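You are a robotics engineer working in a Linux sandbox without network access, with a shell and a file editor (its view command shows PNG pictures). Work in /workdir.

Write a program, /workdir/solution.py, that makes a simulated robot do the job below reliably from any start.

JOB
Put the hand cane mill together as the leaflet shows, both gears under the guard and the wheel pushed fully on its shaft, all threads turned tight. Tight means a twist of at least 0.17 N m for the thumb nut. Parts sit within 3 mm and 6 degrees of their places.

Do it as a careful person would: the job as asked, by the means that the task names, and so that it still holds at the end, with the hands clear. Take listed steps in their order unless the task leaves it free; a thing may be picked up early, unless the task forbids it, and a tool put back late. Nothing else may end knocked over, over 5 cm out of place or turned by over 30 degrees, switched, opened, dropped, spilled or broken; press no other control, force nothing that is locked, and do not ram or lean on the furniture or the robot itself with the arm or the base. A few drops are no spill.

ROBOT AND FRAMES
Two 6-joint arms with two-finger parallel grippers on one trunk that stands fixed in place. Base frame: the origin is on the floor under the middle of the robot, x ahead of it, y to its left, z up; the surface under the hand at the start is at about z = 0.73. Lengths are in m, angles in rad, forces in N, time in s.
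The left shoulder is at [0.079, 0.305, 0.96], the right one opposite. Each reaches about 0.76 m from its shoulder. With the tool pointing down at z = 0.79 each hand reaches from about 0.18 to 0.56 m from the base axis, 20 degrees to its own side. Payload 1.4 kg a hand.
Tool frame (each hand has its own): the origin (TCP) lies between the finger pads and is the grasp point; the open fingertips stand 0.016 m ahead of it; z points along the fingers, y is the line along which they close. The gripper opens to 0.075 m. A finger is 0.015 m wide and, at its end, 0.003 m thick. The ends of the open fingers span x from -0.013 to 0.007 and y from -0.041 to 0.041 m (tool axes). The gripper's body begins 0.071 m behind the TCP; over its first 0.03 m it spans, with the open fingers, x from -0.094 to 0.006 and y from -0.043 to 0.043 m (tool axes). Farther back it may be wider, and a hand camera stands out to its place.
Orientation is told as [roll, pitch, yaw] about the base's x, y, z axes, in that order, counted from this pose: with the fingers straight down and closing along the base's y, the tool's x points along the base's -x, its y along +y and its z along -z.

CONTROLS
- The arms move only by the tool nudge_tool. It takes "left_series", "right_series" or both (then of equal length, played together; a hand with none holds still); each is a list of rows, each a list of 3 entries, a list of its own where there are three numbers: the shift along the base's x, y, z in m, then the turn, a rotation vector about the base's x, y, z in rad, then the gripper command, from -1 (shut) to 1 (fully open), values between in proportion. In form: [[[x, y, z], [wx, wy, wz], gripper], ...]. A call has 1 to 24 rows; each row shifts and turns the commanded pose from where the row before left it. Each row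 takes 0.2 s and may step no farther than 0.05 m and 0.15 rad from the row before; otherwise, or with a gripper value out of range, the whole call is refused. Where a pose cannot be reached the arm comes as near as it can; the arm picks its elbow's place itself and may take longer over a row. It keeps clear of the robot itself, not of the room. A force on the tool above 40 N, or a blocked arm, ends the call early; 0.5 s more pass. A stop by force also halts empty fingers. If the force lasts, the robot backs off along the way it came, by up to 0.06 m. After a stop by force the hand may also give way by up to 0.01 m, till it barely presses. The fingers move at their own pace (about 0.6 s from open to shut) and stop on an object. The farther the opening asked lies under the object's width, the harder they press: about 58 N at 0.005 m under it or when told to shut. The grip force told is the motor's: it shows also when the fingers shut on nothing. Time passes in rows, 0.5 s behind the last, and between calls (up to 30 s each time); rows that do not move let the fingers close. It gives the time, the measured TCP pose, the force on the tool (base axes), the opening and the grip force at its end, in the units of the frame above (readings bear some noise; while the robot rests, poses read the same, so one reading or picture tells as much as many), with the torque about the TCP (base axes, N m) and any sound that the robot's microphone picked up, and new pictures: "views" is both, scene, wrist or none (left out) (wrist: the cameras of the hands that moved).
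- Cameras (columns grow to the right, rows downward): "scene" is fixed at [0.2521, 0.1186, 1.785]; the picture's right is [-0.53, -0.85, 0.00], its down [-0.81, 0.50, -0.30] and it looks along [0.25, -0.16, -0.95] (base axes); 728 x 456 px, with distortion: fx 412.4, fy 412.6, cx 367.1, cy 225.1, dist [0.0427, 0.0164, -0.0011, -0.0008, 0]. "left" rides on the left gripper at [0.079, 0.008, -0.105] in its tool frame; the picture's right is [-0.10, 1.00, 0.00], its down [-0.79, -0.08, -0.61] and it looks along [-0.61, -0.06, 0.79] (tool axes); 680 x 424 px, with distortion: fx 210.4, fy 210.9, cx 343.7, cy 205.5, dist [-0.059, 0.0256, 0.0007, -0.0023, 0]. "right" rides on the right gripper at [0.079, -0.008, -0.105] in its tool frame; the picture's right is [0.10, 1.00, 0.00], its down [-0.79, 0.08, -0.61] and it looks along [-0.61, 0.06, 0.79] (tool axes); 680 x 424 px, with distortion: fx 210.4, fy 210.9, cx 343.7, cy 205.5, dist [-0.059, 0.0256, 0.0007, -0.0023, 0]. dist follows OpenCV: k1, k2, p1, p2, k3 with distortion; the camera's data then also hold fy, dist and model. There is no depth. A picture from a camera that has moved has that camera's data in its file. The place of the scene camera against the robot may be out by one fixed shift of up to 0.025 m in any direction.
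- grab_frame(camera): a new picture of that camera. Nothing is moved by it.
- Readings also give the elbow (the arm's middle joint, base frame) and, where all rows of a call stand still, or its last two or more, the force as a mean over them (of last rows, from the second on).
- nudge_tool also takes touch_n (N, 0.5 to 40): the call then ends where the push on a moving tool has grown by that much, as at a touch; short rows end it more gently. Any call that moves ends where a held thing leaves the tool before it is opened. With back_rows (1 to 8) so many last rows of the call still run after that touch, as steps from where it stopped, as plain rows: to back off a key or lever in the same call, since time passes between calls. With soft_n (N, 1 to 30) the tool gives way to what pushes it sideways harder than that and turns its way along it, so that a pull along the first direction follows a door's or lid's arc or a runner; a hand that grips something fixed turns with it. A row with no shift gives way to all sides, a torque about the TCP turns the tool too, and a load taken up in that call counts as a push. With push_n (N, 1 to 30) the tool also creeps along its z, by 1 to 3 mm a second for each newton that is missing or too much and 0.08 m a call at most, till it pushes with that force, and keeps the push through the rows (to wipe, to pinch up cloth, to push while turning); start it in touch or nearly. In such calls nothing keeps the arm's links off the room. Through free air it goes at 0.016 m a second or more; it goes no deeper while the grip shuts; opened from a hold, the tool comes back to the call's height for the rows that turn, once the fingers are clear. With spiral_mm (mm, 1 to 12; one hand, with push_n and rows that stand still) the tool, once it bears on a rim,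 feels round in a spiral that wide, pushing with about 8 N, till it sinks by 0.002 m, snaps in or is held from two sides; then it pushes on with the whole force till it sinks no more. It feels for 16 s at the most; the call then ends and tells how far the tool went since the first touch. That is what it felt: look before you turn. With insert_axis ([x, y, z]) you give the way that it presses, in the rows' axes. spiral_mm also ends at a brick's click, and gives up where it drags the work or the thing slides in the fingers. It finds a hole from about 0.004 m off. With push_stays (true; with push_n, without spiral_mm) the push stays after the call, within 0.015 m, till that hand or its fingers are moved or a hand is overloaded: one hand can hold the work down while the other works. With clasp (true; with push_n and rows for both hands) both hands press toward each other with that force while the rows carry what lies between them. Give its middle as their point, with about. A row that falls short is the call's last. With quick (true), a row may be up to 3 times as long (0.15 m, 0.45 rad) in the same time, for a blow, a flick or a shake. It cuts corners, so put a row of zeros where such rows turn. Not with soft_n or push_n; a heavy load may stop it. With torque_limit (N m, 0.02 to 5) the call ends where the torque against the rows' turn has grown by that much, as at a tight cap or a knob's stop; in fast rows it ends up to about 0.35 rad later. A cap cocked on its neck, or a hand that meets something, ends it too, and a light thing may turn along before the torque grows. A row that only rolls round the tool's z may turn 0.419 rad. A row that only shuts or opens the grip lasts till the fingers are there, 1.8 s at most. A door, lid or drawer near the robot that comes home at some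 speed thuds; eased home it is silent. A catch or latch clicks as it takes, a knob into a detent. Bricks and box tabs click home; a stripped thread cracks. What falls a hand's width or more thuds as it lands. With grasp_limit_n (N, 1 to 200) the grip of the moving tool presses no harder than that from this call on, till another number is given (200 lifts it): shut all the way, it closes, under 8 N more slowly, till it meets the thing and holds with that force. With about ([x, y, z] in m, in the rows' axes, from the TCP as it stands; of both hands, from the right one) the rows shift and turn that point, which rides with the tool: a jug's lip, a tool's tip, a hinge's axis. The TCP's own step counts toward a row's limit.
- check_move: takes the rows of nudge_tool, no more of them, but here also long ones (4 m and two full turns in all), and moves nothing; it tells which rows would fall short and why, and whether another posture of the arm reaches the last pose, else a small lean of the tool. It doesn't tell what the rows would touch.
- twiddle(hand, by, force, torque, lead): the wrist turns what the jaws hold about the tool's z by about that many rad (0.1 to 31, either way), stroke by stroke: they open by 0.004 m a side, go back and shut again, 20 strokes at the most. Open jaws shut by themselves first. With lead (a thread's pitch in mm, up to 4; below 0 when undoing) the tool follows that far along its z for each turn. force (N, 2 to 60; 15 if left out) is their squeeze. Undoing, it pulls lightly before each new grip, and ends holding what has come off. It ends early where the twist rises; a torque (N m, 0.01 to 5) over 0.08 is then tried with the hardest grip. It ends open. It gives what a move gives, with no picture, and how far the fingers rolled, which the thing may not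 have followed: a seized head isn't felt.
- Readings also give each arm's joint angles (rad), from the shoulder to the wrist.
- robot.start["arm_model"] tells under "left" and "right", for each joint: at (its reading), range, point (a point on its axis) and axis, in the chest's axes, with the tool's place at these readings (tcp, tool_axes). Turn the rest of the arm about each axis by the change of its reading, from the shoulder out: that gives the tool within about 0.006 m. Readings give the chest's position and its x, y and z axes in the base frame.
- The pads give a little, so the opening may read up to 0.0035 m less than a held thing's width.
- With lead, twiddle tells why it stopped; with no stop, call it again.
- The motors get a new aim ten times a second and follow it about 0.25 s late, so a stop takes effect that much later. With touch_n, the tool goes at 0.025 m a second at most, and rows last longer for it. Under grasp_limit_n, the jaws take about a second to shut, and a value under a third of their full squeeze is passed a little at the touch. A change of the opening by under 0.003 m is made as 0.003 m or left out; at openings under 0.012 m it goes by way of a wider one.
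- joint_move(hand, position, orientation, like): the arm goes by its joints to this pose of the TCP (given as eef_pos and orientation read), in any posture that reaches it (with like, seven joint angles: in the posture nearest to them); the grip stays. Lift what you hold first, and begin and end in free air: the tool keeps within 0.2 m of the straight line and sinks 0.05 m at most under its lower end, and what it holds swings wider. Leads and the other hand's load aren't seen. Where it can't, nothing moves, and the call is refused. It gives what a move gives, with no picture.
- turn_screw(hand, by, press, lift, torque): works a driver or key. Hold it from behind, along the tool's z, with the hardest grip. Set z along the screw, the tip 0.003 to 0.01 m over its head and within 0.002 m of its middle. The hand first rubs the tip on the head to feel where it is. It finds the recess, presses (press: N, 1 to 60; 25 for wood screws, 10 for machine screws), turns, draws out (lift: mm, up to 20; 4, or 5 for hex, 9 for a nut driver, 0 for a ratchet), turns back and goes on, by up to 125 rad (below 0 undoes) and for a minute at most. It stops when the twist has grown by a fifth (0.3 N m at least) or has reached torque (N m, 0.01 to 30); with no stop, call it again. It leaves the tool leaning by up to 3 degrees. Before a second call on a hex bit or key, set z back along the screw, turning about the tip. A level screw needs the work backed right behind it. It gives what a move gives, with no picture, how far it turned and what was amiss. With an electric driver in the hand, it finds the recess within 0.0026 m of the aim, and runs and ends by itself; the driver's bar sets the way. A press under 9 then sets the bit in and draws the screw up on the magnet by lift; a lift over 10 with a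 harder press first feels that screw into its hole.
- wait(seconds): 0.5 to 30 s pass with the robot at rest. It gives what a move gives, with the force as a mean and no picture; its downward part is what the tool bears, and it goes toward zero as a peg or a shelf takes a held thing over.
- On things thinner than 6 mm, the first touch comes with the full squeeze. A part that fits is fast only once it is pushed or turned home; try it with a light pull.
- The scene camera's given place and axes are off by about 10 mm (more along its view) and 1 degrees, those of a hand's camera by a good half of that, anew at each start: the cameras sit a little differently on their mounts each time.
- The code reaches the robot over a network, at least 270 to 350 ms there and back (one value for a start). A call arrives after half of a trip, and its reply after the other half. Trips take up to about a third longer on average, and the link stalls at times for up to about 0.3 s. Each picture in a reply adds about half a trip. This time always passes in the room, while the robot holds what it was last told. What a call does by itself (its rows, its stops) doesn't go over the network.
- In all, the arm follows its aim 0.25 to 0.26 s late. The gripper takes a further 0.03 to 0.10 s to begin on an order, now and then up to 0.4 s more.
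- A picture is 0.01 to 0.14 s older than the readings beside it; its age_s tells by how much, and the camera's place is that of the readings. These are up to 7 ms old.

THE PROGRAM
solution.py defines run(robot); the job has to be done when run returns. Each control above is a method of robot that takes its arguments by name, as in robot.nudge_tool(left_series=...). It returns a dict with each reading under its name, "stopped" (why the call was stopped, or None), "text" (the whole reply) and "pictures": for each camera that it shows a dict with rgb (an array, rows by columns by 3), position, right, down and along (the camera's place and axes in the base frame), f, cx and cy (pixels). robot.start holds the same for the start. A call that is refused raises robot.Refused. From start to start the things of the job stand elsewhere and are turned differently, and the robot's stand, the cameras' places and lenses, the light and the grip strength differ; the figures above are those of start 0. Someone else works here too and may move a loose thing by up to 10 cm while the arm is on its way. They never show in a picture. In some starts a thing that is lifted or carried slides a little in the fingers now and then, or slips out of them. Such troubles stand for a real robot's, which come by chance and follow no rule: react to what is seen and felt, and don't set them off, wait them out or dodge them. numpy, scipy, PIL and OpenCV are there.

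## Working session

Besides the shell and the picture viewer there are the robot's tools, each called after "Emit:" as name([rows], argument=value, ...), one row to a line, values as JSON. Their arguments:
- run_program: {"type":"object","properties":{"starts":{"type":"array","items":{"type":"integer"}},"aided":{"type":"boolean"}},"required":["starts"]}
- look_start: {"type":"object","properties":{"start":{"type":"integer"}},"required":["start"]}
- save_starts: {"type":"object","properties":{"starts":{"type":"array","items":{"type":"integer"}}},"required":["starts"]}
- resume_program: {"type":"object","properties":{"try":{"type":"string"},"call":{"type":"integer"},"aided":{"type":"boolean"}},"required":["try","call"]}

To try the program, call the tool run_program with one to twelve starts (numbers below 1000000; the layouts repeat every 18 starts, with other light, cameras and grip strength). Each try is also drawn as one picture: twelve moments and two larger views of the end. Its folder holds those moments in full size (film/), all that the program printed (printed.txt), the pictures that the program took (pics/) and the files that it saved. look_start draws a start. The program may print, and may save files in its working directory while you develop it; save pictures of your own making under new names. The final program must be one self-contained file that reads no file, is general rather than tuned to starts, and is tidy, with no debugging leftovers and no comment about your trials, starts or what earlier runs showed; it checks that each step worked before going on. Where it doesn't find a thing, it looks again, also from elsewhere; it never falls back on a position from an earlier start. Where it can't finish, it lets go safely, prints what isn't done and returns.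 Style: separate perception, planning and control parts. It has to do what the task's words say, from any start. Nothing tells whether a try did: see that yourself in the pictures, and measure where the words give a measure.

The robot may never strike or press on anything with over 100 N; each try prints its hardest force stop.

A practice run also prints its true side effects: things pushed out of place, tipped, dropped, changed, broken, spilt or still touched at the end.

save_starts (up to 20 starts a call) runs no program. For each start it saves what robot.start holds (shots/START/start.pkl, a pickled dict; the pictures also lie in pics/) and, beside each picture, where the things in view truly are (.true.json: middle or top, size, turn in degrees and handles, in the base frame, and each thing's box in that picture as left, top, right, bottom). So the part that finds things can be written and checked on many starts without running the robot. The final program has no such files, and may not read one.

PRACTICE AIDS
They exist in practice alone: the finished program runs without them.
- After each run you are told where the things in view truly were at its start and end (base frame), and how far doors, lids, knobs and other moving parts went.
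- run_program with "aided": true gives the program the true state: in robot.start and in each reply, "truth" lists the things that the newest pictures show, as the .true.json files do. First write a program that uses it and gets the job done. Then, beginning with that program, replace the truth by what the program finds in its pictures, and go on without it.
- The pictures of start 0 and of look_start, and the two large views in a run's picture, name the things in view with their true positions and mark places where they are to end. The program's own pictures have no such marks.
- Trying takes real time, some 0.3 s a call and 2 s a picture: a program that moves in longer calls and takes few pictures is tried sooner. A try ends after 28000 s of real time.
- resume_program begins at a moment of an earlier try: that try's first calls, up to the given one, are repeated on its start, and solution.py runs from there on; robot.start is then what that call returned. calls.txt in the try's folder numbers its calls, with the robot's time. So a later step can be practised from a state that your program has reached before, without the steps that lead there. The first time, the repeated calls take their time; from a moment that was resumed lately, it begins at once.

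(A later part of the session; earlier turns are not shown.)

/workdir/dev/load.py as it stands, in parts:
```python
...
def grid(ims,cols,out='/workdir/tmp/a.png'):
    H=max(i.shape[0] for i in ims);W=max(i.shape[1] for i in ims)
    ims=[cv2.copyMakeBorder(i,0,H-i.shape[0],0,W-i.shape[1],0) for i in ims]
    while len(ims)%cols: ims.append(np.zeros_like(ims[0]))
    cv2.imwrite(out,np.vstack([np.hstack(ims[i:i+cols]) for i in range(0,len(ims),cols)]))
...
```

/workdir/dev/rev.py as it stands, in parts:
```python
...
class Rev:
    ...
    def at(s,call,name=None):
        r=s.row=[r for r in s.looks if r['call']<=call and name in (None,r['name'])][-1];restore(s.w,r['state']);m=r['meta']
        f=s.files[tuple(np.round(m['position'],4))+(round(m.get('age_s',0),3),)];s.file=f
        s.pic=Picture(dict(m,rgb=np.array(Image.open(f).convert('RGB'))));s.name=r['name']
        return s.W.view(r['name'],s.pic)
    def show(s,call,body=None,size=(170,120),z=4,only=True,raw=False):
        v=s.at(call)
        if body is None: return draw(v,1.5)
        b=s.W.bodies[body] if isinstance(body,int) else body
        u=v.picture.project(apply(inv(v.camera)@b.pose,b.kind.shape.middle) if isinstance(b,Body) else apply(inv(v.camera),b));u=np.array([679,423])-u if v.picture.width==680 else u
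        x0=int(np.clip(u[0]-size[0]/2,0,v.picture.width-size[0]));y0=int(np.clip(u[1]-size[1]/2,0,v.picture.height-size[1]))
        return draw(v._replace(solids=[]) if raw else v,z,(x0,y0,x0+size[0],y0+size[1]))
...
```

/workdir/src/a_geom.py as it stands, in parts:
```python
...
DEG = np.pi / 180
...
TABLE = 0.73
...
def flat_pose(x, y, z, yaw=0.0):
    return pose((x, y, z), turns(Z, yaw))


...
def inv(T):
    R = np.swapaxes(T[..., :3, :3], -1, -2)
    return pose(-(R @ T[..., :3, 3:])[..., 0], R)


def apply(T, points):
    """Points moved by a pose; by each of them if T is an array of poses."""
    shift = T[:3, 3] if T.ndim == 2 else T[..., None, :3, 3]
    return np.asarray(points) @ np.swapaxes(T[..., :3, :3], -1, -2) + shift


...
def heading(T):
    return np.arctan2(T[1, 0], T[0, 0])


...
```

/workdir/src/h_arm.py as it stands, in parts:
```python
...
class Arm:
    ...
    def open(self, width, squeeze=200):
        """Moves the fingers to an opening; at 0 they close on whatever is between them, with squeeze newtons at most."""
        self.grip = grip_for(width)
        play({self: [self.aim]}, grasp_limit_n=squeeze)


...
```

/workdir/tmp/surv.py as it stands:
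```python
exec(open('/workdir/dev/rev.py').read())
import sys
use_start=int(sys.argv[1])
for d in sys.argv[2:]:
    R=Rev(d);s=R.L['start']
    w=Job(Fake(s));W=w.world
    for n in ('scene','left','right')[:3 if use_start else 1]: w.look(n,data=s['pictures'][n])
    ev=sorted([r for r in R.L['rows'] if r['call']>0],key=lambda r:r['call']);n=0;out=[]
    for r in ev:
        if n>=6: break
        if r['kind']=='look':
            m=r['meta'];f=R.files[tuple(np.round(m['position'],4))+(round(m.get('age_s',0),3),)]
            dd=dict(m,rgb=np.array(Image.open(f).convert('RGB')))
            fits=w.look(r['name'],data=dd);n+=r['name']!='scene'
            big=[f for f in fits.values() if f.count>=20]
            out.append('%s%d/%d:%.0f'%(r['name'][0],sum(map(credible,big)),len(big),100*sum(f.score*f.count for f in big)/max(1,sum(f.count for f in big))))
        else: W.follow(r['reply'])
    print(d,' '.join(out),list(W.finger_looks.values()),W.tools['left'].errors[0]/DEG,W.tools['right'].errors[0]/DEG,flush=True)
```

```bash
cd /workdir; (python tmp/surv.py 0 $(ls runs | grep -E '^02[01239]') > tmp/surv.txt 2>&1 &) ; n=$(grep -n 'CHECKPOINT 11' runs/030_start41/log.txt | cut -d: -f1); grep -n -E 'TROUBLE|CHECKPOINT' runs/030_start41/log.txt | cut -c1-150 | head -50
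```

```text
27:14  CHECKPOINT survey call 14 t 57 cpu 15
234:144  CHECKPOINT 0 call 144 t 306 cpu 50
335:218  CHECKPOINT 1 call 218 t 414 cpu 62
408:270  CHECKPOINT 2 call 270 t 488 cpu 69
483:324  CHECKPOINT 3 call 324 t 573 cpu 76
555:374  CHECKPOINT 4 call 374 t 655 cpu 86
616:415  CHECKPOINT 5 call 415 t 715 cpu 92
695:475  CHECKPOINT 6 call 475 t 811 cpu 99
761:522  CHECKPOINT 7 call 522 t 879 cpu 108
819:562  CHECKPOINT 8 call 562 t 934 cpu 113
878:601  CHECKPOINT 9 call 601 t 991 cpu 118
988:681  CHECKPOINT 10 call 681 t 1102 cpu 128
1250:930  CHECKPOINT 11 call 930 t 1544 cpu 146
1490:1167  CHECKPOINT 12 call 1167 t 1975 cpu 161
1547:1208      TROUBLE close_on the fingers met something on their way to the feed chute
1548:1208     TROUBLE pick the fingers met something on their way to the feed chute
1549:1208    TROUBLE fetch the fingers met something on their way to the feed chute
1868:1498      TROUBLE _enter the feed chute does not go into its seat
1872:1501     TROUBLE insert the feed chute does not go into its seat
1873:1501    TROUBLE deliver the feed chute does not go into its seat
1949:1555      TROUBLE _enter the left arm has not got where it was sent
1953:1558     TROUBLE insert the left arm has not got where it was sent
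1954:1558    TROUBLE deliver the left arm has not got where it was sent
2095:1622      TROUBLE close_on the fingers did not close well on the feed chute
2096:1622     TROUBLE pick the fingers did not close well on the feed chute
2097:1622    TROUBLE fetch the fingers did not close well on the feed chute
2113:1631     TROUBLE examine the feed chute is not in its seat
2114:1631    TROUBLE finish the feed chute is not in its seat
2495:1749    TROUBLE locate the feed chute is not to be found
2862:1858    TROUBLE locate the feed chute is not to be found
2865:1858   TROUBLE install the feed chute could not be put in
2878:1858  CHECKPOINT fail call 1858 t 3216 cpu 426
2884:1860  CHECKPOINT end call 1860 t 3219 cpu 426
```

```bash
cd /workdir; sed -n '1490,1700p' runs/030_start41/log.txt | grep -v MOVED | sed -E 's/(lef|rig)[0-9]:[0-9\/]+ //g; s/ +/ /g; s/\[ /[/g; s/ (hal|dou|sho|lon|top|jui|thu|han|gea)[0-9]+:[0-9\/]+L?//g; s/ tz .*//' | cut -c1-135
```

```text
1167 CHECKPOINT 12 call 1167 t 1975 cpu 161
1167 install feed chute
1167 get_free
1167 fetch feed_chute10 feed chute 
1167 route LRL 10.2
1167 pick feed_chute10 left w18 g[-19.5 -14.4 69.2] z[91 41 0] to [441. -11.8 734.9] 
1167 close_on feed_chute10 left w18 g[-19.5 -14.4 69.2] z[91 41 0] to [441. -11.8 734.9]
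1168 > l 1 p [290.1 108. 928.9] lag [0.1 -0.6 0.7] [0.2 -0.1 -0.1] F [0.4 -1.2 0.2] w 40.0
1170 > l 26 p [574.8 151.5 809.9] lag [-0.2 -2. -3. ] [0.5 -0.2 -0.3] F [-0.3 0.2 0.4] w 40.0
1171 look left *fee10:70/168
1172 > l 5 p [575.2 151.6 809.4] lag [-0.6 -2. -2.5] [0.3 -0.1 -0.3] F [-4.1 0.9 -0.6] w 40.0
1173 > l 5 p [574.1 150.6 807.2] lag [0.5 -1. -0.3] [0.2 -0.2 -0.3] F [-0.4 1.5 1.3] w 40.0
1174 > l 5 p [575.5 150.3 788.3] lag [-0.9 -0.7 -1.4] [0.1 0.1 -0.3] F [0.3 0.3 1.2] w 40.0
1175 look left *fee10:71/173
1176 > l 5 p [574.3 149.9 769.8] lag [0.2 -0.3 -1. ] [-0. 0. -0.1] F [-0.2 -0.2 0.7] w 40.0
1177 look left *fee10:70/173
1178 > l 5 p [573.9 148.7 766.6] lag [0.6 0.9 0.3] [-0.1 0. 0. ] F [0.3 0.3 0.4] w 40.0
1179 > l 5 p [574.3 149.6 766.6] lag [0.2 -0. 0.3] [-0.1 0. -0.1] F [0. 0.3 1.3] w 40.0
1180 > l 1 p [574.5 150.3 766.5] lag [-0.1 -0.7 0.2] [0. 0. -0.1] F [-0.9 0. 0.7] w 17.4
1181 > l 6 p [574.5 150.8 775.7] lag [-0.1 -0.5 4.2] [-0.1 -0.2 0. ] F [-1.1 1. -1.4] w 17.4
1182 > l 6 p [574.9 150.5 805.4] lag [-0.5 -0.2 1.1] [-0.1 -0. -0. ] F [2.5 -0.7 -1.1] w 17.4
1183 look left *fee10:66/163
1183 get_free
1183 deliver left feed chute 
1183 set_down left 
1184 > l 21 p [426.7 -72.3 804.3] lag [0.3 -3.4 -2.2] [-0.1 -0.3 -0.7] F [0.4 0.5 -0.3] w 17.4
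1185 look left fra0:68/185 *fee10:71/163
1186 > l 6 p [427.7 -71.3 775.1] lag [-0.4 -4.5 -2.1] [-0.2 -0.5 -0.5] F [0.4 -0.1 0.4] w 17.4
1187 > l 5 p [427.3 -71.4 775.5] lag [0. -4.4 -2.5] [-0.3 -0.5 -0.6] F [-1.5 0.7 0.3] w 17.4
1188 > l 5 p [428.5 -75.2 773.8] lag [-1.2 -0.6 -0.9] [0.4 0.2 -0.2] F [0.7 0.1 0.3] w 17.4
1189 > l 5 p [427.1 -74.8 771.8] lag [0.1 -1. 1. ] [0.3 0.1 -0.2] F [-2.2 2.9 0.1] w 17.4
1190 > l 5 p [426.5 -76.3 772.7] lag [0.7 0.5 0.2] [-0. -0.2 -0.1] F [-0.7 -0.5 0.2] w 17.4
1191 > l 2 p [426.5 -76.2 769.4] lag [0.8 0.4 -0. ] [-0. -0.2 -0.1] F [-0.3 2.5 -0.4] w 17.4
1192 > l 2 p [427.5 -77.4 768.2] lag [-0.2 1.6 -2.3] [0.2 0. -0. ] F [-1. 2.5 1.2] w 17.4
1192 let_go left
1193 > l 2 p [427.4 -77.8 768.6] lag [0.1 0.4 -0.5] [0. 0. -0.] F [1.3 0.8 1.9] w 17.4
1193 withdraw left [0. 0. 1000.]
1194 > l 1 p [428.3 -79. 769.6] lag [-0.8 1.6 -1.5] [0.1 0.1 0. ] F [-1.7 1.9 0.3] w 31.3
1195 > l 7 p [412.2 -73.1 802.6] lag [-1.1 2.4 1.8] [0.2 -0.1 0.4] F [3.1 -2.4 -0.7] w 31.3
1196 look left fra0:71/161 *fee10:71/160
1196 get_free
1196 fetch feed_chute10 feed chute 
1196 route RL 6.3
1196 pick feed_chute10 right w2 g[-16.6 -14.6 80. ] z[0 10 -99] to [310. -348.3 734.3] 
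1198 > l 29 p [280.1 436.7 972.4] lag [-3. -4.4 -2.2] [-0.4 -0. -1. ] F [-0.1 -0.9 -0.5] w 31.3
1199 > l 2 p [275.5 432.2 970.5] lag [1.6 0.1 -0.3] [0.2 -0.2 0. ] F [2.4 1.2 0.8] w 31.3
1199 close_on feed_chute10 right w2 g[-16.6 -14.6 80. ] z[0 10 -99] to [310. -348.3 734.3]
1200 > r 1 p [273.2 -427.8 972.6] lag [0.2 -0.8 -1.3] [0.2 0.3 0.3] F [-0.7 0.3 -0.1] w 19.8
1201 > r 20 p [429.8 -86.4 810.2] lag [-1.4 0.4 -1.8] [0.4 0.1 0.6] F [-1.6 0.1 1.7] w 19.8
1202 look right fra0:61/265 *fee10:61/208
1203 > r 5 p [428.5 -86.3 811. ] lag [-0. 0.9 -2.6] [-0.1 -0.4 0.3] F [-0.5 -0.4 1.3] w 19.8
1204 > r 5 p [428.2 -85.1 809.4] lag [0.3 -0.3 -1. ] [-0.1 -0.2 0. ] F [-2. -0.8 0.7] w 19.8
1205 > r 5 p [427.6 -85.6 788.2] lag [0.9 0.2 0.2] [-0.1 -0.2 0. ] F [-1.7 -0.9 1.8] w 19.8
1206 look right fra0:62/256 *fee10:60/156
1207 > r 5 p [427.4 -84.4 782.3] lag [1.3 -0.4 -12. ] [-2.4 0.7 -1.7] F [0.6 -3.3 9.5] w 18.9
1208 > r 7 p [427.2 -85.2 807.2] lag [1.1 0.2 2.2] [-0.2 0.5 -0.2] F [1. -0.1 -1.1] w 19.8
1208 TROUBLE close_on the fingers met something on their way to the feed chute
1208 TROUBLE pick the fingers met something on their way to the feed chute
1208 TROUBLE fetch the fingers met something on their way to the feed chute
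1208 recover 
1208 get_free
1208 fetch feed_chute10 feed chute 
1208 route RL 6.3
1208 pick feed_chute10 right w18 g[-18. -16.5 69.2] z[67 74 0] to [488.3 -50. 734.3] 
1208 close_on feed_chute10 right w18 g[-18. -16.5 69.2] z[67 74 0] to [488.3 -50. 734.3]
1209 > r 1 p [427.5 -85. 806.9] lag [0.7 -0.1 2.5] [-0. 0.3 -0.1] F [1.3 -1.2 -2.3] w 38.7
1210 > r 22 p [425.3 -74.5 807.8] lag [1.3 0.1 -0.6] [-0.3 -0.1 0.3] F [-0.9 -1.2 0.8] w 38.7
1211 look right fra0:74/146 *fee10:65/194
1212 > r 5 p [426.7 -74.5 809.2] lag [0.2 0.6 -2.1] [-0.2 0.2 0.3] F [-0.5 -0.2 2. ] w 38.7
1213 > r 5 p [426.6 -74.5 807.3] lag [0.3 0.6 -0.2] [-0. 0.2 0. ] F [-0.6 -0.7 1.3] w 38.7
1214 > r 5 p [426.5 -74.2 788.7] lag [0.4 0.4 -1.5] [-0.2 0.3 0.1] F [-1.1 0.5 1.6] w 38.7
1215 look right fra0:70/152 *fee10:68/187
1216 > r 5 p [426.6 -74.5 768.8] lag [0.4 0.7 0.3] [0.3 0.1 -0.2] F [-0.8 -1.1 1.1] w 38.7
1217 look right fra0:67/149 *fee10:62/182
1218 > r 5 p [427.9 -73.9 766.5] lag [-0.8 0.1 0.5] [0.3 -0.1 -0.1] F [-0.4 -0.3 1.6] w 38.7
1219 > r 5 p [426.5 -73.4 766.5] lag [0.6 -0.3 0.6] [0.4 -0.2 -0.1] F [-0.6 -0.9 1.5] w 38.7
1220 > r 5 p [427.2 -73.7 768.1] lag [-0.1 -0.1 -1.1] [0. 0.2 -0. ] F [0.1 0.2 0.5] w 38.7
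1221 > r 1 p [427.2 -74.2 767.6] lag [-0. 0.5 0.1] [-0.2 0.2 -0. ] F [-1.4 -1.5 2.4] w 17.4
1222 > r 6 p [426.8 -74.7 778.1] lag [0.4 0.5 2.9] [0. -0.4 -0.1] F [-0.6 -0.5 -2.6] w 17.4
1223 > r 6 p [425.7 -73.6 806.5] lag [1.5 -0.7 1.1] [-0.4 -0.1 0. ] F [-0.6 -0.4 -2.1] w 17.4
1224 look right fra0:74/148 *fee10:67/171
1224 get_free
1224 deliver right feed chute 
1224 set_down right 
1226 > r 25 p [437.9 -70.8 817.9] lag [-0.9 2.2 0.5] [0.9 0.4 -0.6] F [-2.9 0.2 -0.9] w 17.4
1227 look right fra0:71/233 *fee10:59/172
1228 > r 6 p [437.1 -71.3 789.2] lag [0.5 2.4 0.7] [1. -0.2 -0.6] F [-2.5 0.4 0.5] w 17.4
1229 > r 5 p [437. -71. 790.] lag [0.6 2.1 -0.1] [1. -0.2 -0.6] F [-1.2 0.1 -0.3] w 17.4
1230 > r 5 p [437.4 -68.9 789.5] lag [0.2 0. 0.4] [0. 0.1 0.2] F [-1.7 -0.2 -0.6] w 17.4
1231 > r 2 p [438. -68.9 786.8] lag [-0.4 0. -0.5] [0. 0.2 0.3] F [-0.3 0.2 -0.3] w 17.4
1232 > r 2 p [437.5 -68.4 785.5] lag [0.1 -0.5 -2.7] [-0.2 -0. 0.3] F [-1.9 -0.9 1.2] w 17.4
1232 let_go right
1233 > r 2 p [437.6 -68.6 786. ] lag [-0.1 0.3 -0.5] [-0.1 -0. 0.2] F [0.7 0.5 -1.1] w 17.4
1233 withdraw right [0. 0. 1000.]
1234 > r 1 p [437.4 -68.3 785.9] lag [0.1 -0. -0.4] [-0.1 -0. 0. ] F [0.8 -0.2 0.2] w 31.3
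1235 > r 7 p [453.2 -94.2 812.5] lag [-0.8 -1.5 -1.1] [-1. -0.3 0.7] F [-0.6 0.3 0. ] w 31.3
1236 look right fra0:71/250 *fee10:62/151
1236 get_free
1236 fetch feed_chute10 feed chute 
1236 route L 0.4
1236 pick feed_chute10 left w35 g[0. 10.1 74.7] z[0 31 -95] seat 
1237 > r 18 p [276.9 -429.6 971.1] lag [-3.1 1.1 0.6] [0.1 0.1 0.3] F [1.7 -0.5 0.3] w 31.3
1237 close_on feed_chute10 left w35 g[0. 10.1 74.7] z[0 31 -95] seat
1238 > l 1 p [275.4 432. 970.8] lag [1.7 0.3 -0.6] [0.2 -0.1 0.1] F [0.7 1.8 0.3] w 56.4
1240 > l 44 p [414.9 -51. 811.5] lag [3.2 0.3 -0.2] [0.1 -0.6 0.6] F [-0.5 1.3 1.6] w 56.4
1241 look left fra0:57/169 *fee10:70/161
1242 > l 5 p [416. -52. 812.2] lag [1.9 0.9 -1.4] [-0.2 -0.3 0.6] F [-0.7 0.9 1.2] w 56.4
1243 > l 5 p [416.9 -51.6 810.3] lag [1. 0.5 0.5] [0. -0.1 0.2] F [0.7 -0.1 0.4] w 56.4
1244 > l 6 p [417. -50.3 785.1] lag [0.8 -0.8 1.4] [-0.2 -0.3 -0.1] F [-0.8 1.2 0.4] w 56.4
1245 look left fra0:56/183 *fee10:66/169
1246 > l 5 p [416.9 -51.6 765.3] lag [1. 0.5 -0.4] [-0.2 -0.1 0.3] F [-1.4 1.8 0.1] w 56.4
1247 look left fra0:61/169 *fee10:71/182
1248 > l 5 p [419.1 -51.2 763.5] lag [-1.2 0.1 -0.7] [0.1 0.2 -0. ] F [0.1 0.6 1.4] w 56.4
1249 > l 5 p [418.4 -50.8 763. ] lag [-0.5 -0.3 -0.1] [0.1 0. -0.2] F [-1.3 -0.1 1.5] w 56.4
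1250 > l 1 p [419. -50.7 762.2] lag [-0.8 -0.2 0.7] [0. 0.3 -0.2] F [-0.3 -0.6 3.3] w 35.7
1251 > l 6 p [418.2 -49.1 771.3] lag [0.8 -1.6 4.2] [-0.1 -0.1 -0.1] F [0.4 0.3 -1.6] w 35.7
1252 > l 6 p [418.8 -51.4 800.8] lag [0.1 0.7 1.4] [-0. -0.2 -0. ] F [0.3 -0.1 -1.8] w 35.7
1253 look left fra0:72/156 *fee10:74/172
1253 get_free
1253 deliver left feed chute 
1253 insert left feed chute 
1255 > l 30 p [291.1 29.7 851.5] lag [2. 1.4 0.3] [-0.1 0.3 -0.2] F [-2. 1.5 -0.5] w 35.7
1256 look left fra0:63/140 *fee10:74/158
1257 > l 5 p [291.3 30.2 852.5] lag [1.8 1. -0.4] [-0.2 0.2 0.1] F [0.7 -0.2 0.2] w 35.7
1258 > l 5 p [292. 31.6 851.8] lag [1.1 -0.5 0.3] [-0.3 -0.2 -0.1] F [0.5 0.6 0.2] w 35.7
1259 > l 5 p [292.7 30.9 852.2] lag [0.4 0.2 -0.2] [-0.2 -0.1 -0.1] F [0.1 0.3 0.7] w 35.7
1259 _thread left [0. -22. 32.] [0. 0. 24.]
1260 look left fra0:69/123 *fee10:75/151
1261 > l 5 p [297. 37.4 847.6] lag [0.9 -0.6 1.9] [-0.2 -0.3 -0.1] F [1.4 -2.1 -1.6] w 35.7
1262 > l 5 p [301.4 42.6 844.5] lag [1.3 -0.3 2.3] [-0.3 -0.4 -0.1] F [0.4 -2.4 -1.5] w 35.7
1263 > l 5 p [306.6 47.2 842.2] lag [0.9 0.7 1.8] [-0.2 -0.5 -0.1] F [0.9 -2.2 -1.8] w 35.7
1263 _enter left feed chute 
1264 > l 5 p [306.8 47.1 839.7] lag [0.5 0.8 0.9] [0.1 -0.3 -0. ] F [0.2 -1.1 0.6] w 35.7
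1265 > l 5 p [306.6 48.3 840.6] lag [0.7 -0.3 0. ] [0.1 -0.3 -0. ] F [-0.3 -0.3 0.9] w 35.7
1266 > l 5 p [305.6 49.2 839.8] lag [1.7 -1.2 0.9] [0. -0.3 0.2] F [0.5 -0.7 -1.4] w 35.7
1267 > l 5 p [308.1 47.2 841.3] lag [-0.7 0.7 -0.7] [0.2 -0.1 0. ] F [-0.2 0.4 0.4] w 35.7
1268 look left fra0:71/36 *fee10:73/117
1269 > l 5 p [307.7 46.9 840.4] lag [-0.4 1. 0.3] [0.1 0.1 0.2] F [0.1 -0.8 -0.2] w 35.7
1270 > l 5 p [307.3 47.8 841.8] lag [-0. 0.1 -1.1] [0.1 0.2 0.2] F [0.9 0.9 0.4] w 35.7
1271 > l 5 p [308.2 48.4 841.7] lag [-0.9 -0.5 -1. ] [-0.1 -0. -0.1] F [-1. 0.5 -0.1] w 35.7
1272 > l 5 p [307.5 48.4 839.2] lag [-0.2 -0.5 1.6] [-0.1 -0. 0. ] F [1.1 -0.5 0.2] w 35.7
1273 look left fra0:67/35 *fee10:73/111
1274 > l 5 p [308. 48.7 839.7] lag [-0.7 -0.8 1.1] [-0.2 -0. -0.1] F [1. -0.3 -0.6] w 35.7
1275 > l 5 p [307.3 48.3 841.9] lag [-0. -0.4 -1.1] [-0.2 0.1 0.1] F [0.2 -0.8 -0.6] w 35.7
1276 > l 5 p [307.8 48.4 841.7] lag [-0.5 -0.5 -0.9] [-0.1 0.2 0. ] F [-0.8 1.3 0.2] w 35.7
1277 > l 5 p [307.1 48.1 841.2] lag [0.3 -0.1 -0.4] [-0.1 0.2 0.1] F [-0.4 0.3 0.3] w 35.7
1278 look left fra0:71/34 *fee10:70/114
1279 > l 5 p [307.2 48.5 840.2] lag [-0. -0.6 0.8] [-0. 0. -0.2] F [-0.8 0.1 -0.7] w 35.7
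1280 > l 5 p [307.3 47.9 841.6] lag [-0.1 0. -0.7] [0. 0.1 -0.1] F [-1. 1.7 0.2] w 35.7
1281 > l 5 p [307.4 47.6 840.9] lag [-0.2 0.2 0. ] [0. 0.1 -0.1] F [-0.5 1.8 -0.6] w 35.7
1282 look left fra0:77/34 *fee10:72/117
1283 > l 2 p [308.1 47.4 838.7] lag [-0.9 0.5 -2.3] [-0. 0.1 -0.1] F [0.5 -3.6 6. ] w 35.7
1284 > l 2 p [308.1 47.9 837.8] lag [-0.9 -0.2 -5.9] [-0.3 0.5 0.1] F [-2.1 -2. 11. ] w 35.7
1285 > l 6 p [308.5 48.3 841.4] lag [-1.3 -0.4 1.5] [-0. 0.2 -0. ] F [0.7 -1.1 -1.9] w 35.7
1286 > l 5 p [308.1 47.9 841.1] lag [-0.9 -0. -0.1] [-0. 0.2 -0. ] F [-0.2 0. -0.3] w 35.7
1287 > l 5 p [307.8 47.7 841.4] lag [-0.6 0.2 -0.5] [-0. 0.2 0.1] F [0.5 0.5 0.1] w 35.7
1288 > l 5 p [307.4 48.2 842. ] lag [-0.2 -0.3 -1. ] [-0.1 0.1 0. ] F [0.9 -0.9 -0.3] w 35.7
1289 > l 5 p [306.9 48.7 840.7] lag [0.3 -0.8 0.3] [-0. 0.2 0.1] F [-0.3 0.5 0.1] w 35.7
1290 look left fra0:72/33 *fee10:71/111
1291 > l 5 p [306.3 47.4 840.3] lag [0.9 0.6 0.7] [0.2 -0.4 -0. ] F [-0.9 1.1 -0.3] w 35.7
1292 > l 5 p [306.4 47.6 840.4] lag [0.8 0.4 0.5] [0.2 -0.3 0.1] F [0.3 0.2 0.2] w 35.7
1293 > l 5 p [306.6 47.4 840.1] lag [0.5 0.6 0.8] [0.2 -0.2 0.1] F [-1.1 -0.5 -0.5] w 35.7
1294 > l 5 p [307.1 48. 840.6] lag [0.1 -0.1 0.3] [-0.1 -0. 0.1] F [-0.2 -0.7 0.1] w 35.7
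1295 look left fra0:73/36 *fee10:74/110
1296 > l 2 p [306.4 48.2 838.5] lag [0.7 -0.2 -2. ] [-0.3 0. 0.1] F [-0.6 -0.3 3.9] w 35.7
1297 > l 2 p [307.3 49.3 837.5] lag [-0.1 -1.3 -5.5] [-0.7 0.4 0.1] F [-3.3 -0.8 11.6] w 35.7
1298 > l 6 p [308.3 49.1 842.4] lag [-1.2 -1.1 0.7] [-0.6 0.5 0.1] F [0.4 0.5 -1.5] w 35.7
1299 > l 5 p [308.6 49.7 842.7] lag [-1.5 -1.7 -1.6] [-0.6 0.6 0. ] F [-0.1 -0.4 -1.3] w 35.7
1300 > l 5 p [307.4 47.7 841.4] lag [-0.3 0.3 -0.5] [0.2 -0.2 -0.1] F [0. -0.3 -0.3] w 35.7
1301 > l 5 p [307.2 48. 841.3] lag [-0. -0. -0.4] [0.3 -0.2 -0.1] F [-0.8 -0.2 0.3] w 35.7
1302 > l 5 p [306.6 47.4 839.4] lag [0.6 0.6 1.6] [-0.1 -0.4 -0.1] F [0.2 -0.4 0.2] w 35.7
1303 look left fra0:72/34 *fee10:72/110U
1303 _glance feed_chute10 [0. 4.5 19.5] 
1303 inspect [302.3 43. 784.5] 0.09 
1304 > r 1 p [275.4 -429.4 971.2] lag [-1.5 1. 0.5] [0.1 0.1 0.4] F [1.1 -0.6 1. ] w 75.0
1305 > r 18 p [353.5 -47.8 857.7] lag [0.4 1.4 -0.9] [0.6 0.3 -0.3] F [1.4 -0.4 -0.1] w 75.0
1306 look right fra0:60/154 fee10:51/88U
1306 triangulate [0. 0.1 -0.4 0.1 0.1 -0.2]
1307 > r 18 p [276. -428.4 971.8] lag [-2.2 -0. -0. ] [-0.1 0.6 0.5] F [1.1 0. 0. ] w 75.0
1308 > l 5 p [306.4 48.2 841.4] lag [0.5 -0. 0. ] [0.2 -0.1 0.1] F [-0.5 0.5 -0.4] w 35.7
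1309 > l 5 p [306. 47.4 841.7] lag [0.9 0.8 -0.3] [0.2 -0.1 0.1] F [0.1 0.2 0.3] w 35.7
1310 > l 5 p [306.5 48.4 840.6] lag [0.4 -0.3 0.8] [-0.4 -0. 0. ] F [-0.3 1.3 0.5] w 35.7
1311 > l 5 p [307.5 48.6 842.7] lag [-0.7 -0.5 -1.3] [0.1 0.2 -0. ] F [0.3 0.7 0.3] w 35.7
1312 look left fra0:79/31 *fee10:72/108
1313 > l 5 p [307.3 48.3 841.8] lag [-0.3 -0.1 -0.4] [-0.1 0.1 0.1] F [-0.2 0.4 0.1] w 35.7
1314 > l 5 p [307. 48.5 841.3] lag [-0. -0.3 0.1] [0.2 0.3 -0.2] F [0.2 -1.2 -1.1] w 35.7
1315 > l 5 p [306.6 49.3 841.4] lag [0.5 -1.1 0.1] [-0.2 0.1 -0.2] F [-1.2 3.4 0. ] w 35.7
1316 > l 5 p [307.6 48.6 842.1] lag [-0.6 -0.4 -0.8] [0. 0. -0.3] F [-0.4 -1.2 -0.1] w 35.7
1317 look left fra0:75/31 *fee10:72/108
1318 > l 5 p [306.8 48.9 841.6] lag [0.2 -0.7 -0.3] [-0. 0. 0.2] F [-0.8 0.2 -0.6] w 35.7
1319 > l 5 p [307. 48.4 840.6] lag [-0. -0.2 0.7] [0.1 0. 0.2] F [0.4 -0.8 -0.2] w 35.7
1320 > l 5 p [306.7 48.1 841.4] lag [0.3 0. -0. ] [-0.2 -0.2 0.1] F [-0.6 0.9 -1.1] w 35.7
1321 > l 5 p [307.5 47.5 841.2] lag [-0.5 0.7 0.1] [0.1 0. 0.1] F [0.7 -0.6 0.3] w 35.7
1322 look left fra0:70/34 *fee10:72/107
1323 > l 2 p [307.7 47.8 838.3] lag [-0.7 0.5 -1.5] [-0.1 0.1 -0. ] F [-0.7 -1.3 5.2] w 35.7
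1324 > l 2 p [307.9 48.7 837.6] lag [-0.9 -0.5 -5.3] [-0.3 0.4 0. ] F [-2. -2.4 12.1] w 35.7
1325 > l 6 p [308.6 48.1 841.4] lag [-1.6 0.2 1.9] [-0.2 0.3 -0.1] F [0.2 0. -2. ] w 35.7
1326 > l 5 p [308.3 48.3 842.5] lag [-1.3 -0.1 -1.2] [-0.2 0.3 -0.1] F [0.3 0.6 -0.3] w 35.7
1327 > l 5 p [306.2 47.9 841. ] lag [0.8 0.4 0.3] [0.1 -0.2 -0.1] F [-1. 1. -0.8] w 35.7
1328 > l 5 p [306.5 47.8 840.3] lag [0.5 0.4 1. ] [0.4 -0. -0.1] F [0.5 0.4 0.1] w 35.7
1329 > l 5 p [306.5 48.8 839.8] lag [0.5 -0.6 1.5] [0.1 -0.2 -0.2] F [-0.1 0.1 -0.5] w 35.7
1330 look left fra0:79/29 *fee10:74/107
1331 > l 5 p [307. 47.3 841.9] lag [0.1 1. -0.7] [0. -0.1 -0.1] F [-0.5 -0.8 0. ] w 35.7
1332 > l 5 p [306.7 48.7 841.1] lag [0.4 -0.4 0.2] [0. 0. 0.1] F [0.4 0. 0.7] w 35.7
1333 > l 5 p [307. 49.1 841.4] lag [0.1 -0.8 -0.1] [-0. -0. 0.] F [-0.7 1.9 -0.7] w 35.7
1334 > l 5 p [307.1 48.3 841.8] lag [0. -0.1 -0.5] [-0.1 -0.1 0.1] F [-0.1 -0.4 -0.3] w 35.7
1335 look left fra0:68/33 *fee10:73/107
1336 > l 5 p [307.4 48.2 841.6] lag [-0.3 0.1 -0.4] [-0.1 -0.1 -0. ] F [-0.6 0.7 0.3] w 35.7
1337 look left fra0:68/33 *fee10:74/106
```

```bash
cd /workdir; cat src/b_models.py
```

```text
# ======================================================================================
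# Models of the kit, of the robot and of the job (millimetres)
# ======================================================================================
NONE, BLUE, BRASS, RED, YELLOW, BLACK, STEEL, WOOD, WHITE = range(9)
TRAY_FLOOR = 6 * MM
FRAME_BASE = 15.9 * MM
HALF_TURNS = {name: turns(axis, np.pi) for name, axis in zip('xyz', (X, Y, Z))}


def frame_shape():
    """The rollers lie along x, the wheel goes at +x, the guard at -x and the chute at -y."""
    base = np.vstack([box(-100 + i, 100 - i, -85 + i, 85 - i, 4.7 + j, 15.9 - j)
                      for i, j in ((0, 2), (0.15, 1.23), (0.59, 0.59), (1.23, 0.15), (2, 0))])
    side = [block(45.2, 61.1, 15.5, 33.1, 15.9, 137.2, 1.4, 4.4), block(45.2, 61.1, -33.1, -15.5, 15.9, 137.2, 1.4, 4.4),
            box(45.2, 61.1, -15.5, 15.5, 15.9, 42.1), box(-30.1, 30.1, 51.7, 55.8, 15.9, 21.9)]
    side += [np.array([[x, k * y, z] for x in (49.1, 57.2) for y, z in ((33.1, 15.9), (60, 15.9), (33.1, 85.2))])
             for k in (1, -1)]
    rest = [box(-12.1, 12.1, -83.2, -59, 15.9, 34), block(-83.7, -64, -27.4, 27.4, 15.9, 29.4, 1.9, 6),
            box(-94.4, -90.9, -31, 31, 15.9, 26)]
    studs = [lathe([(3, 137.2), (3, 159)], at=(k * 53.1, k * 24, 0), sides=16) for k in (1, -1)]
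    return Shape(painted(BLUE, [base] + side + [turned(v, np.pi) for v in side] + rest) + painted(STEEL, studs),
                 [box(-5.3, 5.3, -76.4, -65.8, 15.9, 34)])


def bearing_shape(height, grooves):
    h = height / 2
    solids = [box(-8.44, 8.44, -14.85, 14.85, -h, h), box(8.44, 11.28, -19.87, 19.87, -h, h),
              box(-11.28, -8.44, -19.87, 19.87, -h, h)]
    groove = lathe([(7.57, -11.28), (7.57, 11.28)], axis=0, at=(0, 0, h), arc=(np.pi, 2 * np.pi))
    return Shape(painted(BRASS, solids), [groove, turned(groove, np.pi, X)][:grooves])


def roller_shape(long):
    steel = [lathe([(22.7, -40), (22.7, 40)], axis=0, sides=32), lathe([(6.95, -68.5), (6.95, -40)], axis=0),
             lathe([(6.95, 40), (6.95, 68)], axis=0)]
    if long:
        steel.append(lathe([(7, 68), (7, 92), (5, 95)], axis=0, sides=6))
    return Shape(painted(STEEL, steel) + [(lathe([(24.5, -77.7), (24.5, -68.5)], axis=0, sides=32), BLACK)])


def plate_shape():
    return Shape(painted(BLUE, [box(-63.1, 63.1, -33, 33, 0, 7.8), box(-23.3, 23.3, -5.45, 5.45, 7.8, 22.2)]),
                 [lathe([(3.7, 0), (3.7, 7.8)], at=(k * 53.1, k * 24, 0), sides=16) for k in (1, -1)])


def nut_shape():
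    return Shape(painted(RED, [lathe([(7.9, 0), (7.9, 11)]), lathe([(12.35, 11), (12.35, 26.3)])]),
                 [lathe([(3.1, 0), (3.1, 26.3)], sides=16)])


def guard_shape():
    walls = [box(-11, -8, -31, 31, 0, 129), box(-8, 11, -31, -28, 0, 129), box(-8, 11, 28, 31, 0, 129),
             box(-8, 11, -28, 28, 126, 129)]
    return Shape(painted(YELLOW, walls) + [(lathe([(5.8, 129), (5.8, 143.6)], at=(-2.4, 0, 0)), BLACK)])


def chute_shape():
    return Shape(painted(STEEL, [box(-5, 5, -5, 5, 0, 60.5), box(-17.6, 17.6, -22, 40, 60.5, 62.7),
                                 box(-17.6, -15.6, -22, 40, 62.7, 78), box(15.6, 17.6, -22, 40, 62.7, 78)]))


def wheel_shape():
    a = np.arange(16) * np.pi / 8
    section = np.c_[56.2 + 5.85 * np.cos(a), 0 * a, 5.85 + 5.85 * np.sin(a)]
    rim = [turned(np.vstack([section, turned(section, 10 * DEG)]), i * 10 * DEG) for i in range(36)]
    spokes = [turned(lathe([(4, 10.5), (4, 56.2)], axis=0, at=(0, 0, 5.85), sides=16), i * 60 * DEG) for i in range(6)]
    handle = lathe([(7.7, 10.3), (9, 51.7), (6, 58.1)], at=(52.1, 0, 0))
    return Shape(painted(RED, rim + spokes + [lathe([(12.5, 0), (12.5, 24)])]) + [(handle, WOOD)],
                 [lathe([(7.1, 0), (7.1, 24)], sides=6)])


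def tray_shape(roller_x, stands):
    wood, cuts = [], []
    for x in (roller_x - 53.1, roller_x + 53.1):
        wood += [box(x - 4.8, x + 4.8, -49, -21, 6, 29), box(x - 4.8, x + 4.8, -49, -43, 29, 37.7),
                 box(x - 4.8, x + 4.8, -27, -21, 29, 37.7)]
    if stands:
        wood += [box(85.5, 110.5, -52.7, -27.7, 6, 21.7), box(66.8, 82.5, 68.6, 123.4, 6, 17.8),
                 box(54, 56.7, 64.2, 127.8, 6, 15.8)]
        cuts = [box(92.5, 103.5, -45.7, -34.7, 6, 21.7)]
    return Shape(painted(WHITE, basin(150, 165.1, 11.2, 4, 6, 13.1)) + painted(WOOD, wood), cuts, step=2.5)


Grip = namedtuple('Grip', 'centre axis width cost')


def grips(xs, ys, zs, axis, width, cost=0.0):
    """Places where the fingers can close along axis, on a grid of centres."""
    return [Grip(np.array(c, float) * MM, axis, width * MM, cost) for c in itertools.product(xs, ys, zs)]


def round_grips(centres, spin, width, cost=0.0):
    """Places where the fingers can close on a round body from any side."""
    across = X if spin[0] == 0 else Y
    return [Grip(np.array(c, float) * MM, turns(spin, a) @ across, width * MM, cost)
            for c in centres for a in np.arange(0, 180, 15) * DEG]


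class Kind:
    """What is known of one kind of thing: its shape, mass, grips, symmetries and the sides it can lie on."""

    def __init__(self, name, shape, mass=0.0, grips=(), twins=(), spin=None, beds=(), odd_beds=()):
        self.name, self.shape, self.mass, self.grips, self.spin = name, shape, mass, grips, spin
        self.twins = pose(R=np.array([np.eye(3)] + [HALF_TURNS[axis] for axis in twins]))
        if spin is not None:
            self.twins = pose(R=turns(spin, np.arange(24) * 15 * DEG))
        self.beds = [self._lying_on(down) for down in beds]
        self.every_bed = self.beds + [self._lying_on(down) for down in odd_beds]
        self.paint = shape.paints[0]

    def _lying_on(self, down):
        """The pose on the plane z = 0, with the middle over the origin, on the face that looks most nearly down."""
        faces = ConvexHull(self.shape.vertices).equations
        face = faces[np.argmax(faces[:, :3] @ np.asarray(down, float))]
        R = aligning(face[:3], -Z)
        return pose(np.r_[-(R @ self.shape.middle)[:2], -face[3]], R)


def bearing_kind(name, height, grooves, twins, beds):
    levels = np.linspace(5 - height / 2, height / 2 - 5, 3 if height < 30 else 5)
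    places = (grips([0], [0], levels, X, 22.6) + grips([0], [-9, 9], levels, X, 22.6, 0.3)
              + grips([0], [0], levels, Y, 39.7, 1.5) + grips([0], [-11, 11], [0], Z, height, 1.0))
    return Kind(name, bearing_shape(height, grooves), height * 0.005, places, twins, beds=beds)


def roller_kind(name, long):
    places = round_grips([(0, 0, 0), (-7, 0, 0)], X, 45) + round_grips([(7, 0, 0), (-14, 0, 0)], X, 45, 0.5)
    return Kind(name, roller_shape(long), 0.5, places, spin=X, odd_beds=[(0.02, 0, -1)])


FRAME = Kind('frame', frame_shape(), 2.2, odd_beds=[-Z], grips=(
    grips([-53.1, 53.1], [-24.3, 24.3], [112], X, 16) + grips([-53.1, 53.1], [-24.3, 24.3], [112], Y, 17.6)))
HALF = bearing_kind('half bearing', 23.6, 1, 'z', [-Z, Z, X, Y])
DOUBLE = bearing_kind('double bearing', 45.7, 2, 'xyz', [-Z, X, Y])
SHORT = roller_kind('short roller', False)
LONG = roller_kind('long roller', True)
PAN = Kind('juice pan', Shape(painted(STEEL, basin(42.2, 49.5, 8, 1.3, 2.5, 19.4, 3.3))), 0.1, twins='z', beds=[-Z, Z],
           grips=grips([-41.3, 41.3], [-32, -16, 0, 16, 32], [12, 15], X, 2) + grips([0], [-48.6, 48.6], [12, 15], Y, 2))
PLATE = Kind('top plate', plate_shape(), 0.6, twins='z', beds=[-Z], odd_beds=[(0, 0.46, 0.89)], grips=(
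    grips([-8, 0, 8], [0], [18.5, 20, 21.5], Y, 10.9) + grips([-20, 0, 20], [0], [6], Y, 66, 1.0)))
NUT = Kind('thumb nut', nut_shape(), 0.01, spin=Z, beds=[-Z, Z], odd_beds=[(1, 0, -0.4)], grips=(
    round_grips([(0, 0, 18)], Z, 24.7) + grips([0], [0], [13], Z, 26.3, 1.0)))
GUARD = Kind('gear guard', guard_shape(), 0.1, beds=[-Z, -X, X, Y, -Y], grips=(
    round_grips([(-2.4, 0, 137.5), (-2.4, 0, 140)], Z, 11.6) + grips([0], [0], [70, 100, 120], Y, 62, 0.3)
    + grips([0], [-26, 26], [70, 100, 122], X, 22, 0.6)))
CHUTE = Kind('feed chute', chute_shape(), 0.05, beds=[(0, 1, -0.58), (0, -1, -0.28), (1, 0, -0.21), (-1, 0, -0.21)],
             odd_beds=[Z, X, -X], grips=(
    grips([0], [-14, 0, 12, 26], [69, 75], X, 35.2) + grips([-16.6, 16.6], [-14, 0], [74], X, 2, 0.7)
    + grips([0], [0], [32, 44], X, 10, 0.7) + grips([0], [0], [32, 44], Y, 10, 0.7)
    + grips([-14, 14], [-12, 9, 30], [69.2], Z, 17.5, 0.7) + grips([-12, 12], [9], [66], Y, 62, 1.2)))
WHEEL = Kind('hand wheel', wheel_shape(), 0.25, beds=[-Z], odd_beds=[(-0.4, 0, 0.9)], grips=(
    round_grips([(0, 0, 18), (0, 0, 20.5)], Z, 25) + round_grips([(52.1, 0, 45)], Z, 17.6, 2.5)))
LEFT_TRAY = Kind('left tray', tray_shape(-40.2, True), odd_beds=[-Z])
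RIGHT_TRAY = Kind('right tray', tray_shape(-15, False), odd_beds=[-Z])

# The trays' compartments: where the parts are looked for first.
KIT = {LEFT_TRAY: [(HALF, mm_pose(100, -113.5, 17.9)), (DOUBLE, mm_pose(35, -113.5, 28.9)),
                   (HALF, mm_pose(-30, -113.5, 17.9, HALF_TURNS['x'])), (NUT, mm_pose(-95, -113.5, 6)),
                   (SHORT, mm_pose(-40.2, -35, 36.3)), (PAN, mm_pose(-65, 80, 6)), (GUARD, mm_pose(71, 96, 6)),
                   (CHUTE, mm_pose(98, -40.2, 6))],
       RIGHT_TRAY: [(HALF, mm_pose(-100, -113.5, 17.9)), (DOUBLE, mm_pose(-35, -113.5, 28.9)),
                    (HALF, mm_pose(30, -113.5, 17.9, HALF_TURNS['x'])), (NUT, mm_pose(94.5, -113.5, 6)),
                    (LONG, mm_pose(-15, -35, 36.3, turns(X, 22 * DEG))),
                    (PLATE, mm_pose(84, 80, 6, turns(Z, 90 * DEG))), (WHEEL, mm_pose(-58, 85, 6, turns(Z, 150 * DEG)))]}

# The hand, in the tool's frame. A finger is given by its sections: z, front x, back x, inner y, outer y.
FINGER_SECTIONS = [(8.6, 9.2, -1.9, -1.2, 1.3), (-16.1, 8.6, -24.8, -0.6, 6.0), (-39.1, 8.9, -43.5, 0, 16.0),
                   (-52.4, 8.6, -66.4, 0, 21.3), (-58.1, 9.1, -88.5, 0, 22.5), (-64.8, 9.1, -88.5, 0, 22.5)]
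PAD, PAD_GIVE = np.array([0, 0, 6]) * MM, 0.9 * MM
FINGERTIP = np.array([2, 0, 15]) * MM
EYE = np.array([79, 0, -105]) * MM
FULL_OPENING = 0.075


def finger_shape(side, sections):
    rings = [box(back, front, side * inner, side * outer, z, z)[::2] for z, front, back, inner, outer in sections]
    return Shape(painted(BLACK, [np.vstack(pair) for pair in zip(rings, rings[1:])]))


FINGERS = [finger_shape(side, FINGER_SECTIONS) for side in (1, -1)]
FINGER_BLADES = [finger_shape(side, FINGER_SECTIONS[:4]) for side in (1, -1)]
HULL_SECTIONS = [(15, 7, -3, 0, 3), (8.6, 9.2, -10.4, 0, 3.3), (-16.1, 8.6, -39.1, 0, 6.0), (-39.1, 8.9, -65.8, 0, 16.0),
                 (-52.4, 8.6, -93, 0, 21.3), (-58.1, 9.1, -98, 0, 22.5), (-64.8, 9.1, -98, 0, 22.5)]
FINGER_HULLS = [finger_shape(side, HULL_SECTIONS) for side in (1, -1)]
PALM = Shape(painted(BLACK, [box(-95, 6, -43, 43, -90, -71), box(-90, 9, -30, 30, -71, -59),
                             box(-92, -72, -20, 20, -112, -90), lathe([(29, -90), (29, -195)], at=(-44, 0, 0), sides=16)]))
CAMERA_STALK = Shape(painted(BLACK, [box(-16, 80, -12, 12, -138, -120), box(66, 106, -26, 26, -138, -96)]))
ARM_LINKS = [Shape(painted(WHITE, [lathe([(50, -45), (50, 310)], sides=8)])),
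             Shape(painted(WHITE, [lathe([(62, -45), (62, 60), (42, 250)], sides=8)])),
             Shape(painted(BLACK, [lathe([(37, -42), (37, 42)], axis=1, sides=8), box(-90, -20, -33, 33, 0, 108)]))]
TRUNK = Shape(painted(BLACK, [box(0, 178, -560, 560, 790, 912)]
                      + [lathe([(85, 912), (85, 990)], at=(60, y, 0), sides=8) for y in (-305, 305)]))
MAST = Shape(painted(BLACK, [box(-60, 70, -60, 60, 912, 1400)]))


def hand_solids(tool, opening, fingers=FINGERS):
    return [(shape, tool @ pose(Y * side * opening / 2)) for shape, side in zip(fingers, (1, -1))] + [(PALM, tool)]


# The leaflet: each part's seat in the frame. A part comes in by way of lead, meets the seat's mouth depth before it is
# home, and is let go at one of the offsets in release (the first is best), as the fingers do not fit everywhere.
# The hand may lean by lean degrees at most. A nut stands proud of its seat until it is screwed down.
Seat = namedtuple('Seat', 'kind pose lead depth release lean proud', defaults=[[(0, 0, 0)], 180, 0])
UP_SIDE_DOWN = HALF_TURNS['x']
ON_SHAFT = mm_pose(68, 0, 0, np.c_[Y, Z, X]) @ pose(R=turns(Z, np.arange(6) * 60 * DEG))
STUD_TIPS, STUD_RADIUS = np.array([(53.1, 24, 156.5), (-53.1, -24, 156.5)]) * MM, 3 * MM
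KNOB, THREAD_PITCH, NUT_TORQUE, STROKE = 21 * MM * Z, 1 * MM, 0.32, np.linspace(1.75, -1.25, 7)
SLIDES = [(0, 0, 0), (0, 0, 6), (0, 0, 12), (0, 0, 18)]
LEAFLET = [Seat(PAN, mm_pose(0, 0, 15.9), [(0, 105, 24), (0, 92, 12), (0, 45, 11)], 0, [(0, 22, 8), (0, 34, 8)]),
           Seat(HALF, mm_pose(53.1, 0, 53.9), [(0, 0, 122)], 95.1, SLIDES, lean=52),
           Seat(HALF, mm_pose(-53.1, 0, 53.9), [(0, 0, 122)], 95.1, SLIDES, lean=52),
           Seat(SHORT, mm_pose(0, 0, 65.5), [(0, 0, 105)], 22, [(0, 0, z) for z in (0, 4, 8, 12, 15)]),
           Seat(DOUBLE, mm_pose(53.1, 0, 88.8), [(0, 0, 98)], 71.2, SLIDES[:2], lean=52),
           Seat(DOUBLE, mm_pose(-53.1, 0, 88.8), [(0, 0, 98)], 71.2, SLIDES[:2], lean=52),
           Seat(LONG, mm_pose(0, 0, 111.5), [(0, 0, 60)], 22),
           Seat(HALF, mm_pose(53.1, 0, 123.7, UP_SIDE_DOWN), [(0, 0, 52)], 25.3, [(0, 0, 12), (0, 0, 15)]),
           Seat(HALF, mm_pose(-53.1, 0, 123.7, UP_SIDE_DOWN), [(0, 0, 52)], 25.3, [(0, 0, 12), (0, 0, 15)]),
           Seat(PLATE, mm_pose(0, 0, 137.2), [(0, 0, 38)], 21.8),
           Seat(NUT, mm_pose(53.1, 24, 145), [(0, 0, 30)], 14, lean=2, proud=6),
           Seat(NUT, mm_pose(-53.1, -24, 145), [(0, 0, 30)], 14, lean=2, proud=6),
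           Seat(CHUTE, mm_pose(0, -71.1, 15.9), [(0, -22, 32), (0, 0, 24)], 18.1, [(0, 0, 0), (0, 0, 7)]),
           Seat(GUARD, mm_pose(-77.8, 0, 15.9), [(-34, 0, 22), (0, 0, 19)], 13.5),
           Seat(WHEEL, mm_pose(68, 0, 111.5, turns(Y, 90 * DEG)), [(42, 0, 0)], 27)]
```

```bash
cd /workdir; cat > tmp/v.py <<'E'
exec(open('/workdir/dev/rev.py').read())
R=Rev('030_start41')
L=[r for r in R.looks if 1256<=r['call']<=1560]
for r in L[::4]:
    R.at(r['call']);T=R.row['truth'];F=R.W.frame;f=[t for t in T if t['name']=='cane mill frame'];c=[t for t in T if t['name']=='feed chute']
    if not f or not c: continue
    f=f[0];t=c[0];TF=flat_pose(*f['centre'][:2],TABLE,f['yaw']*DEG);b=R.W.bodies[10];Lc=inv(F.pose)@b.pose
    print(r['call'],r['name'],'est',apply(Lc,b.kind.shape.middle)*1e3,'nose',Lc[:3,3]*1e3,'z',Lc[:3,2],'yaw %.1f'%(heading(Lc)/DEG),'| true',apply(inv(TF),t['centre'])*1e3,'yaw %.1f'%(t['yaw']-f['yaw']),'tilt',t['tilt'])
print([r['call'] for r in L if r['name']=='right'])
ims=[R.show(1253,10,(240,170),3),R.show(1256,10,(240,170),3),R.show(1303,10,(240,170),3),R.show(1306,10,(240,170),3)]
grid(ims,2)
E
python tmp/v.py
```

```text
1256 left est [ -2.11 -83.62  85.67] nose [ -2.56 -92.13  46.56] z [ 0.01 -0.01  1.  ] yaw 0.5 | true [ -0.87 -82.97  84.  ] yaw 0.0 tilt 1
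1278 left est [ -0.58 -60.9   75.75] nose [ -0.67 -69.7   36.7 ] z [ 0.   -0.01  1.  ] yaw 0.0 | true [  1.1  -60.43  75.  ] yaw 0.0 tilt 2
1303 left est [ -0.61 -62.53  73.68] nose [ -0.93 -71.6   34.7 ] z [0.01 0.   1.  ] yaw -0.0 | true [  1.62 -62.6   73.  ] yaw 0.0 tilt 3
1322 left est [  0.8  -62.1   75.22] nose [  0.83 -71.12  36.22] z [-0.  0.  1.] yaw 0.0 | true [  2.39 -61.96  75.  ] yaw 0.0 tilt 4
1345 left est [ -0.84 -61.67  75.24] nose [ -0.88 -70.61  36.22] z [ 0. -0.  1.] yaw -0.0 | true [  0.98 -61.84  75.  ] yaw 0.0 tilt 4
1365 left est [ -0.6  -62.27  74.88] nose [ -0.62 -71.23  35.87] z [ 0. -0.  1.] yaw -0.0 | true [  1.62 -62.6   75.  ] yaw 0.0 tilt 4
1386 left est [ -0.43 -62.26  74.84] nose [ -0.23 -71.52  35.91] z [-0.    0.01  1.  ] yaw 0.2 | true [  0.21 -62.48  73.  ] yaw 1.0 tilt 6
1408 left est [ -0.53 -61.4   75.27] nose [ -0.45 -70.41  36.28] z [-0.  0.  1.] yaw 0.2 | true [  0.21 -62.48  74.  ] yaw 1.0 tilt 6
1434 left est [ -1.55 -61.72  75.47] nose [ -1.71 -70.7   36.46] z [ 0. -0.  1.] yaw 0.2 | true [ -1.2  -62.36  74.  ] yaw 1.0 tilt 6
1459 left est [ -1.84 -63.49  72.57] nose [ -0.89 -73.39  33.8 ] z [-0.02  0.02  1.  ] yaw 0.8 | true [ -0.55 -63.12  73.  ] yaw 1.0 tilt 6
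1474 left est [ -0.35 -61.    75.35] nose [ -0.02 -70.2   36.39] z [-0.01  0.01  1.  ] yaw 0.0 | true [ -1.84 -61.59  75.  ] yaw 0.0 tilt 3
1505 left est [178.7   74.25  51.04] nose [214.82  61.69  39.23] z [-0.82  0.28  0.5 ] yaw 70.8 | true [178.75  71.67  52.  ] yaw 69.0 tilt 62
1524 left est [184.77  69.82  17.26] nose [220.46  55.43   6.26] z [-0.81  0.33  0.48] yaw 68.2 | true [184.91  69.    16.  ] yaw 69.0 tilt 59
1546 left est [  0.79 -58.57  81.3 ] nose [  0.01 -66.95  42.17] z [ 0.02 -0.02  1.  ] yaw -0.5 | true [  3.28 -59.91  75.  ] yaw 0.0 tilt 5
[1306, 1380, 1461, 1548]
```

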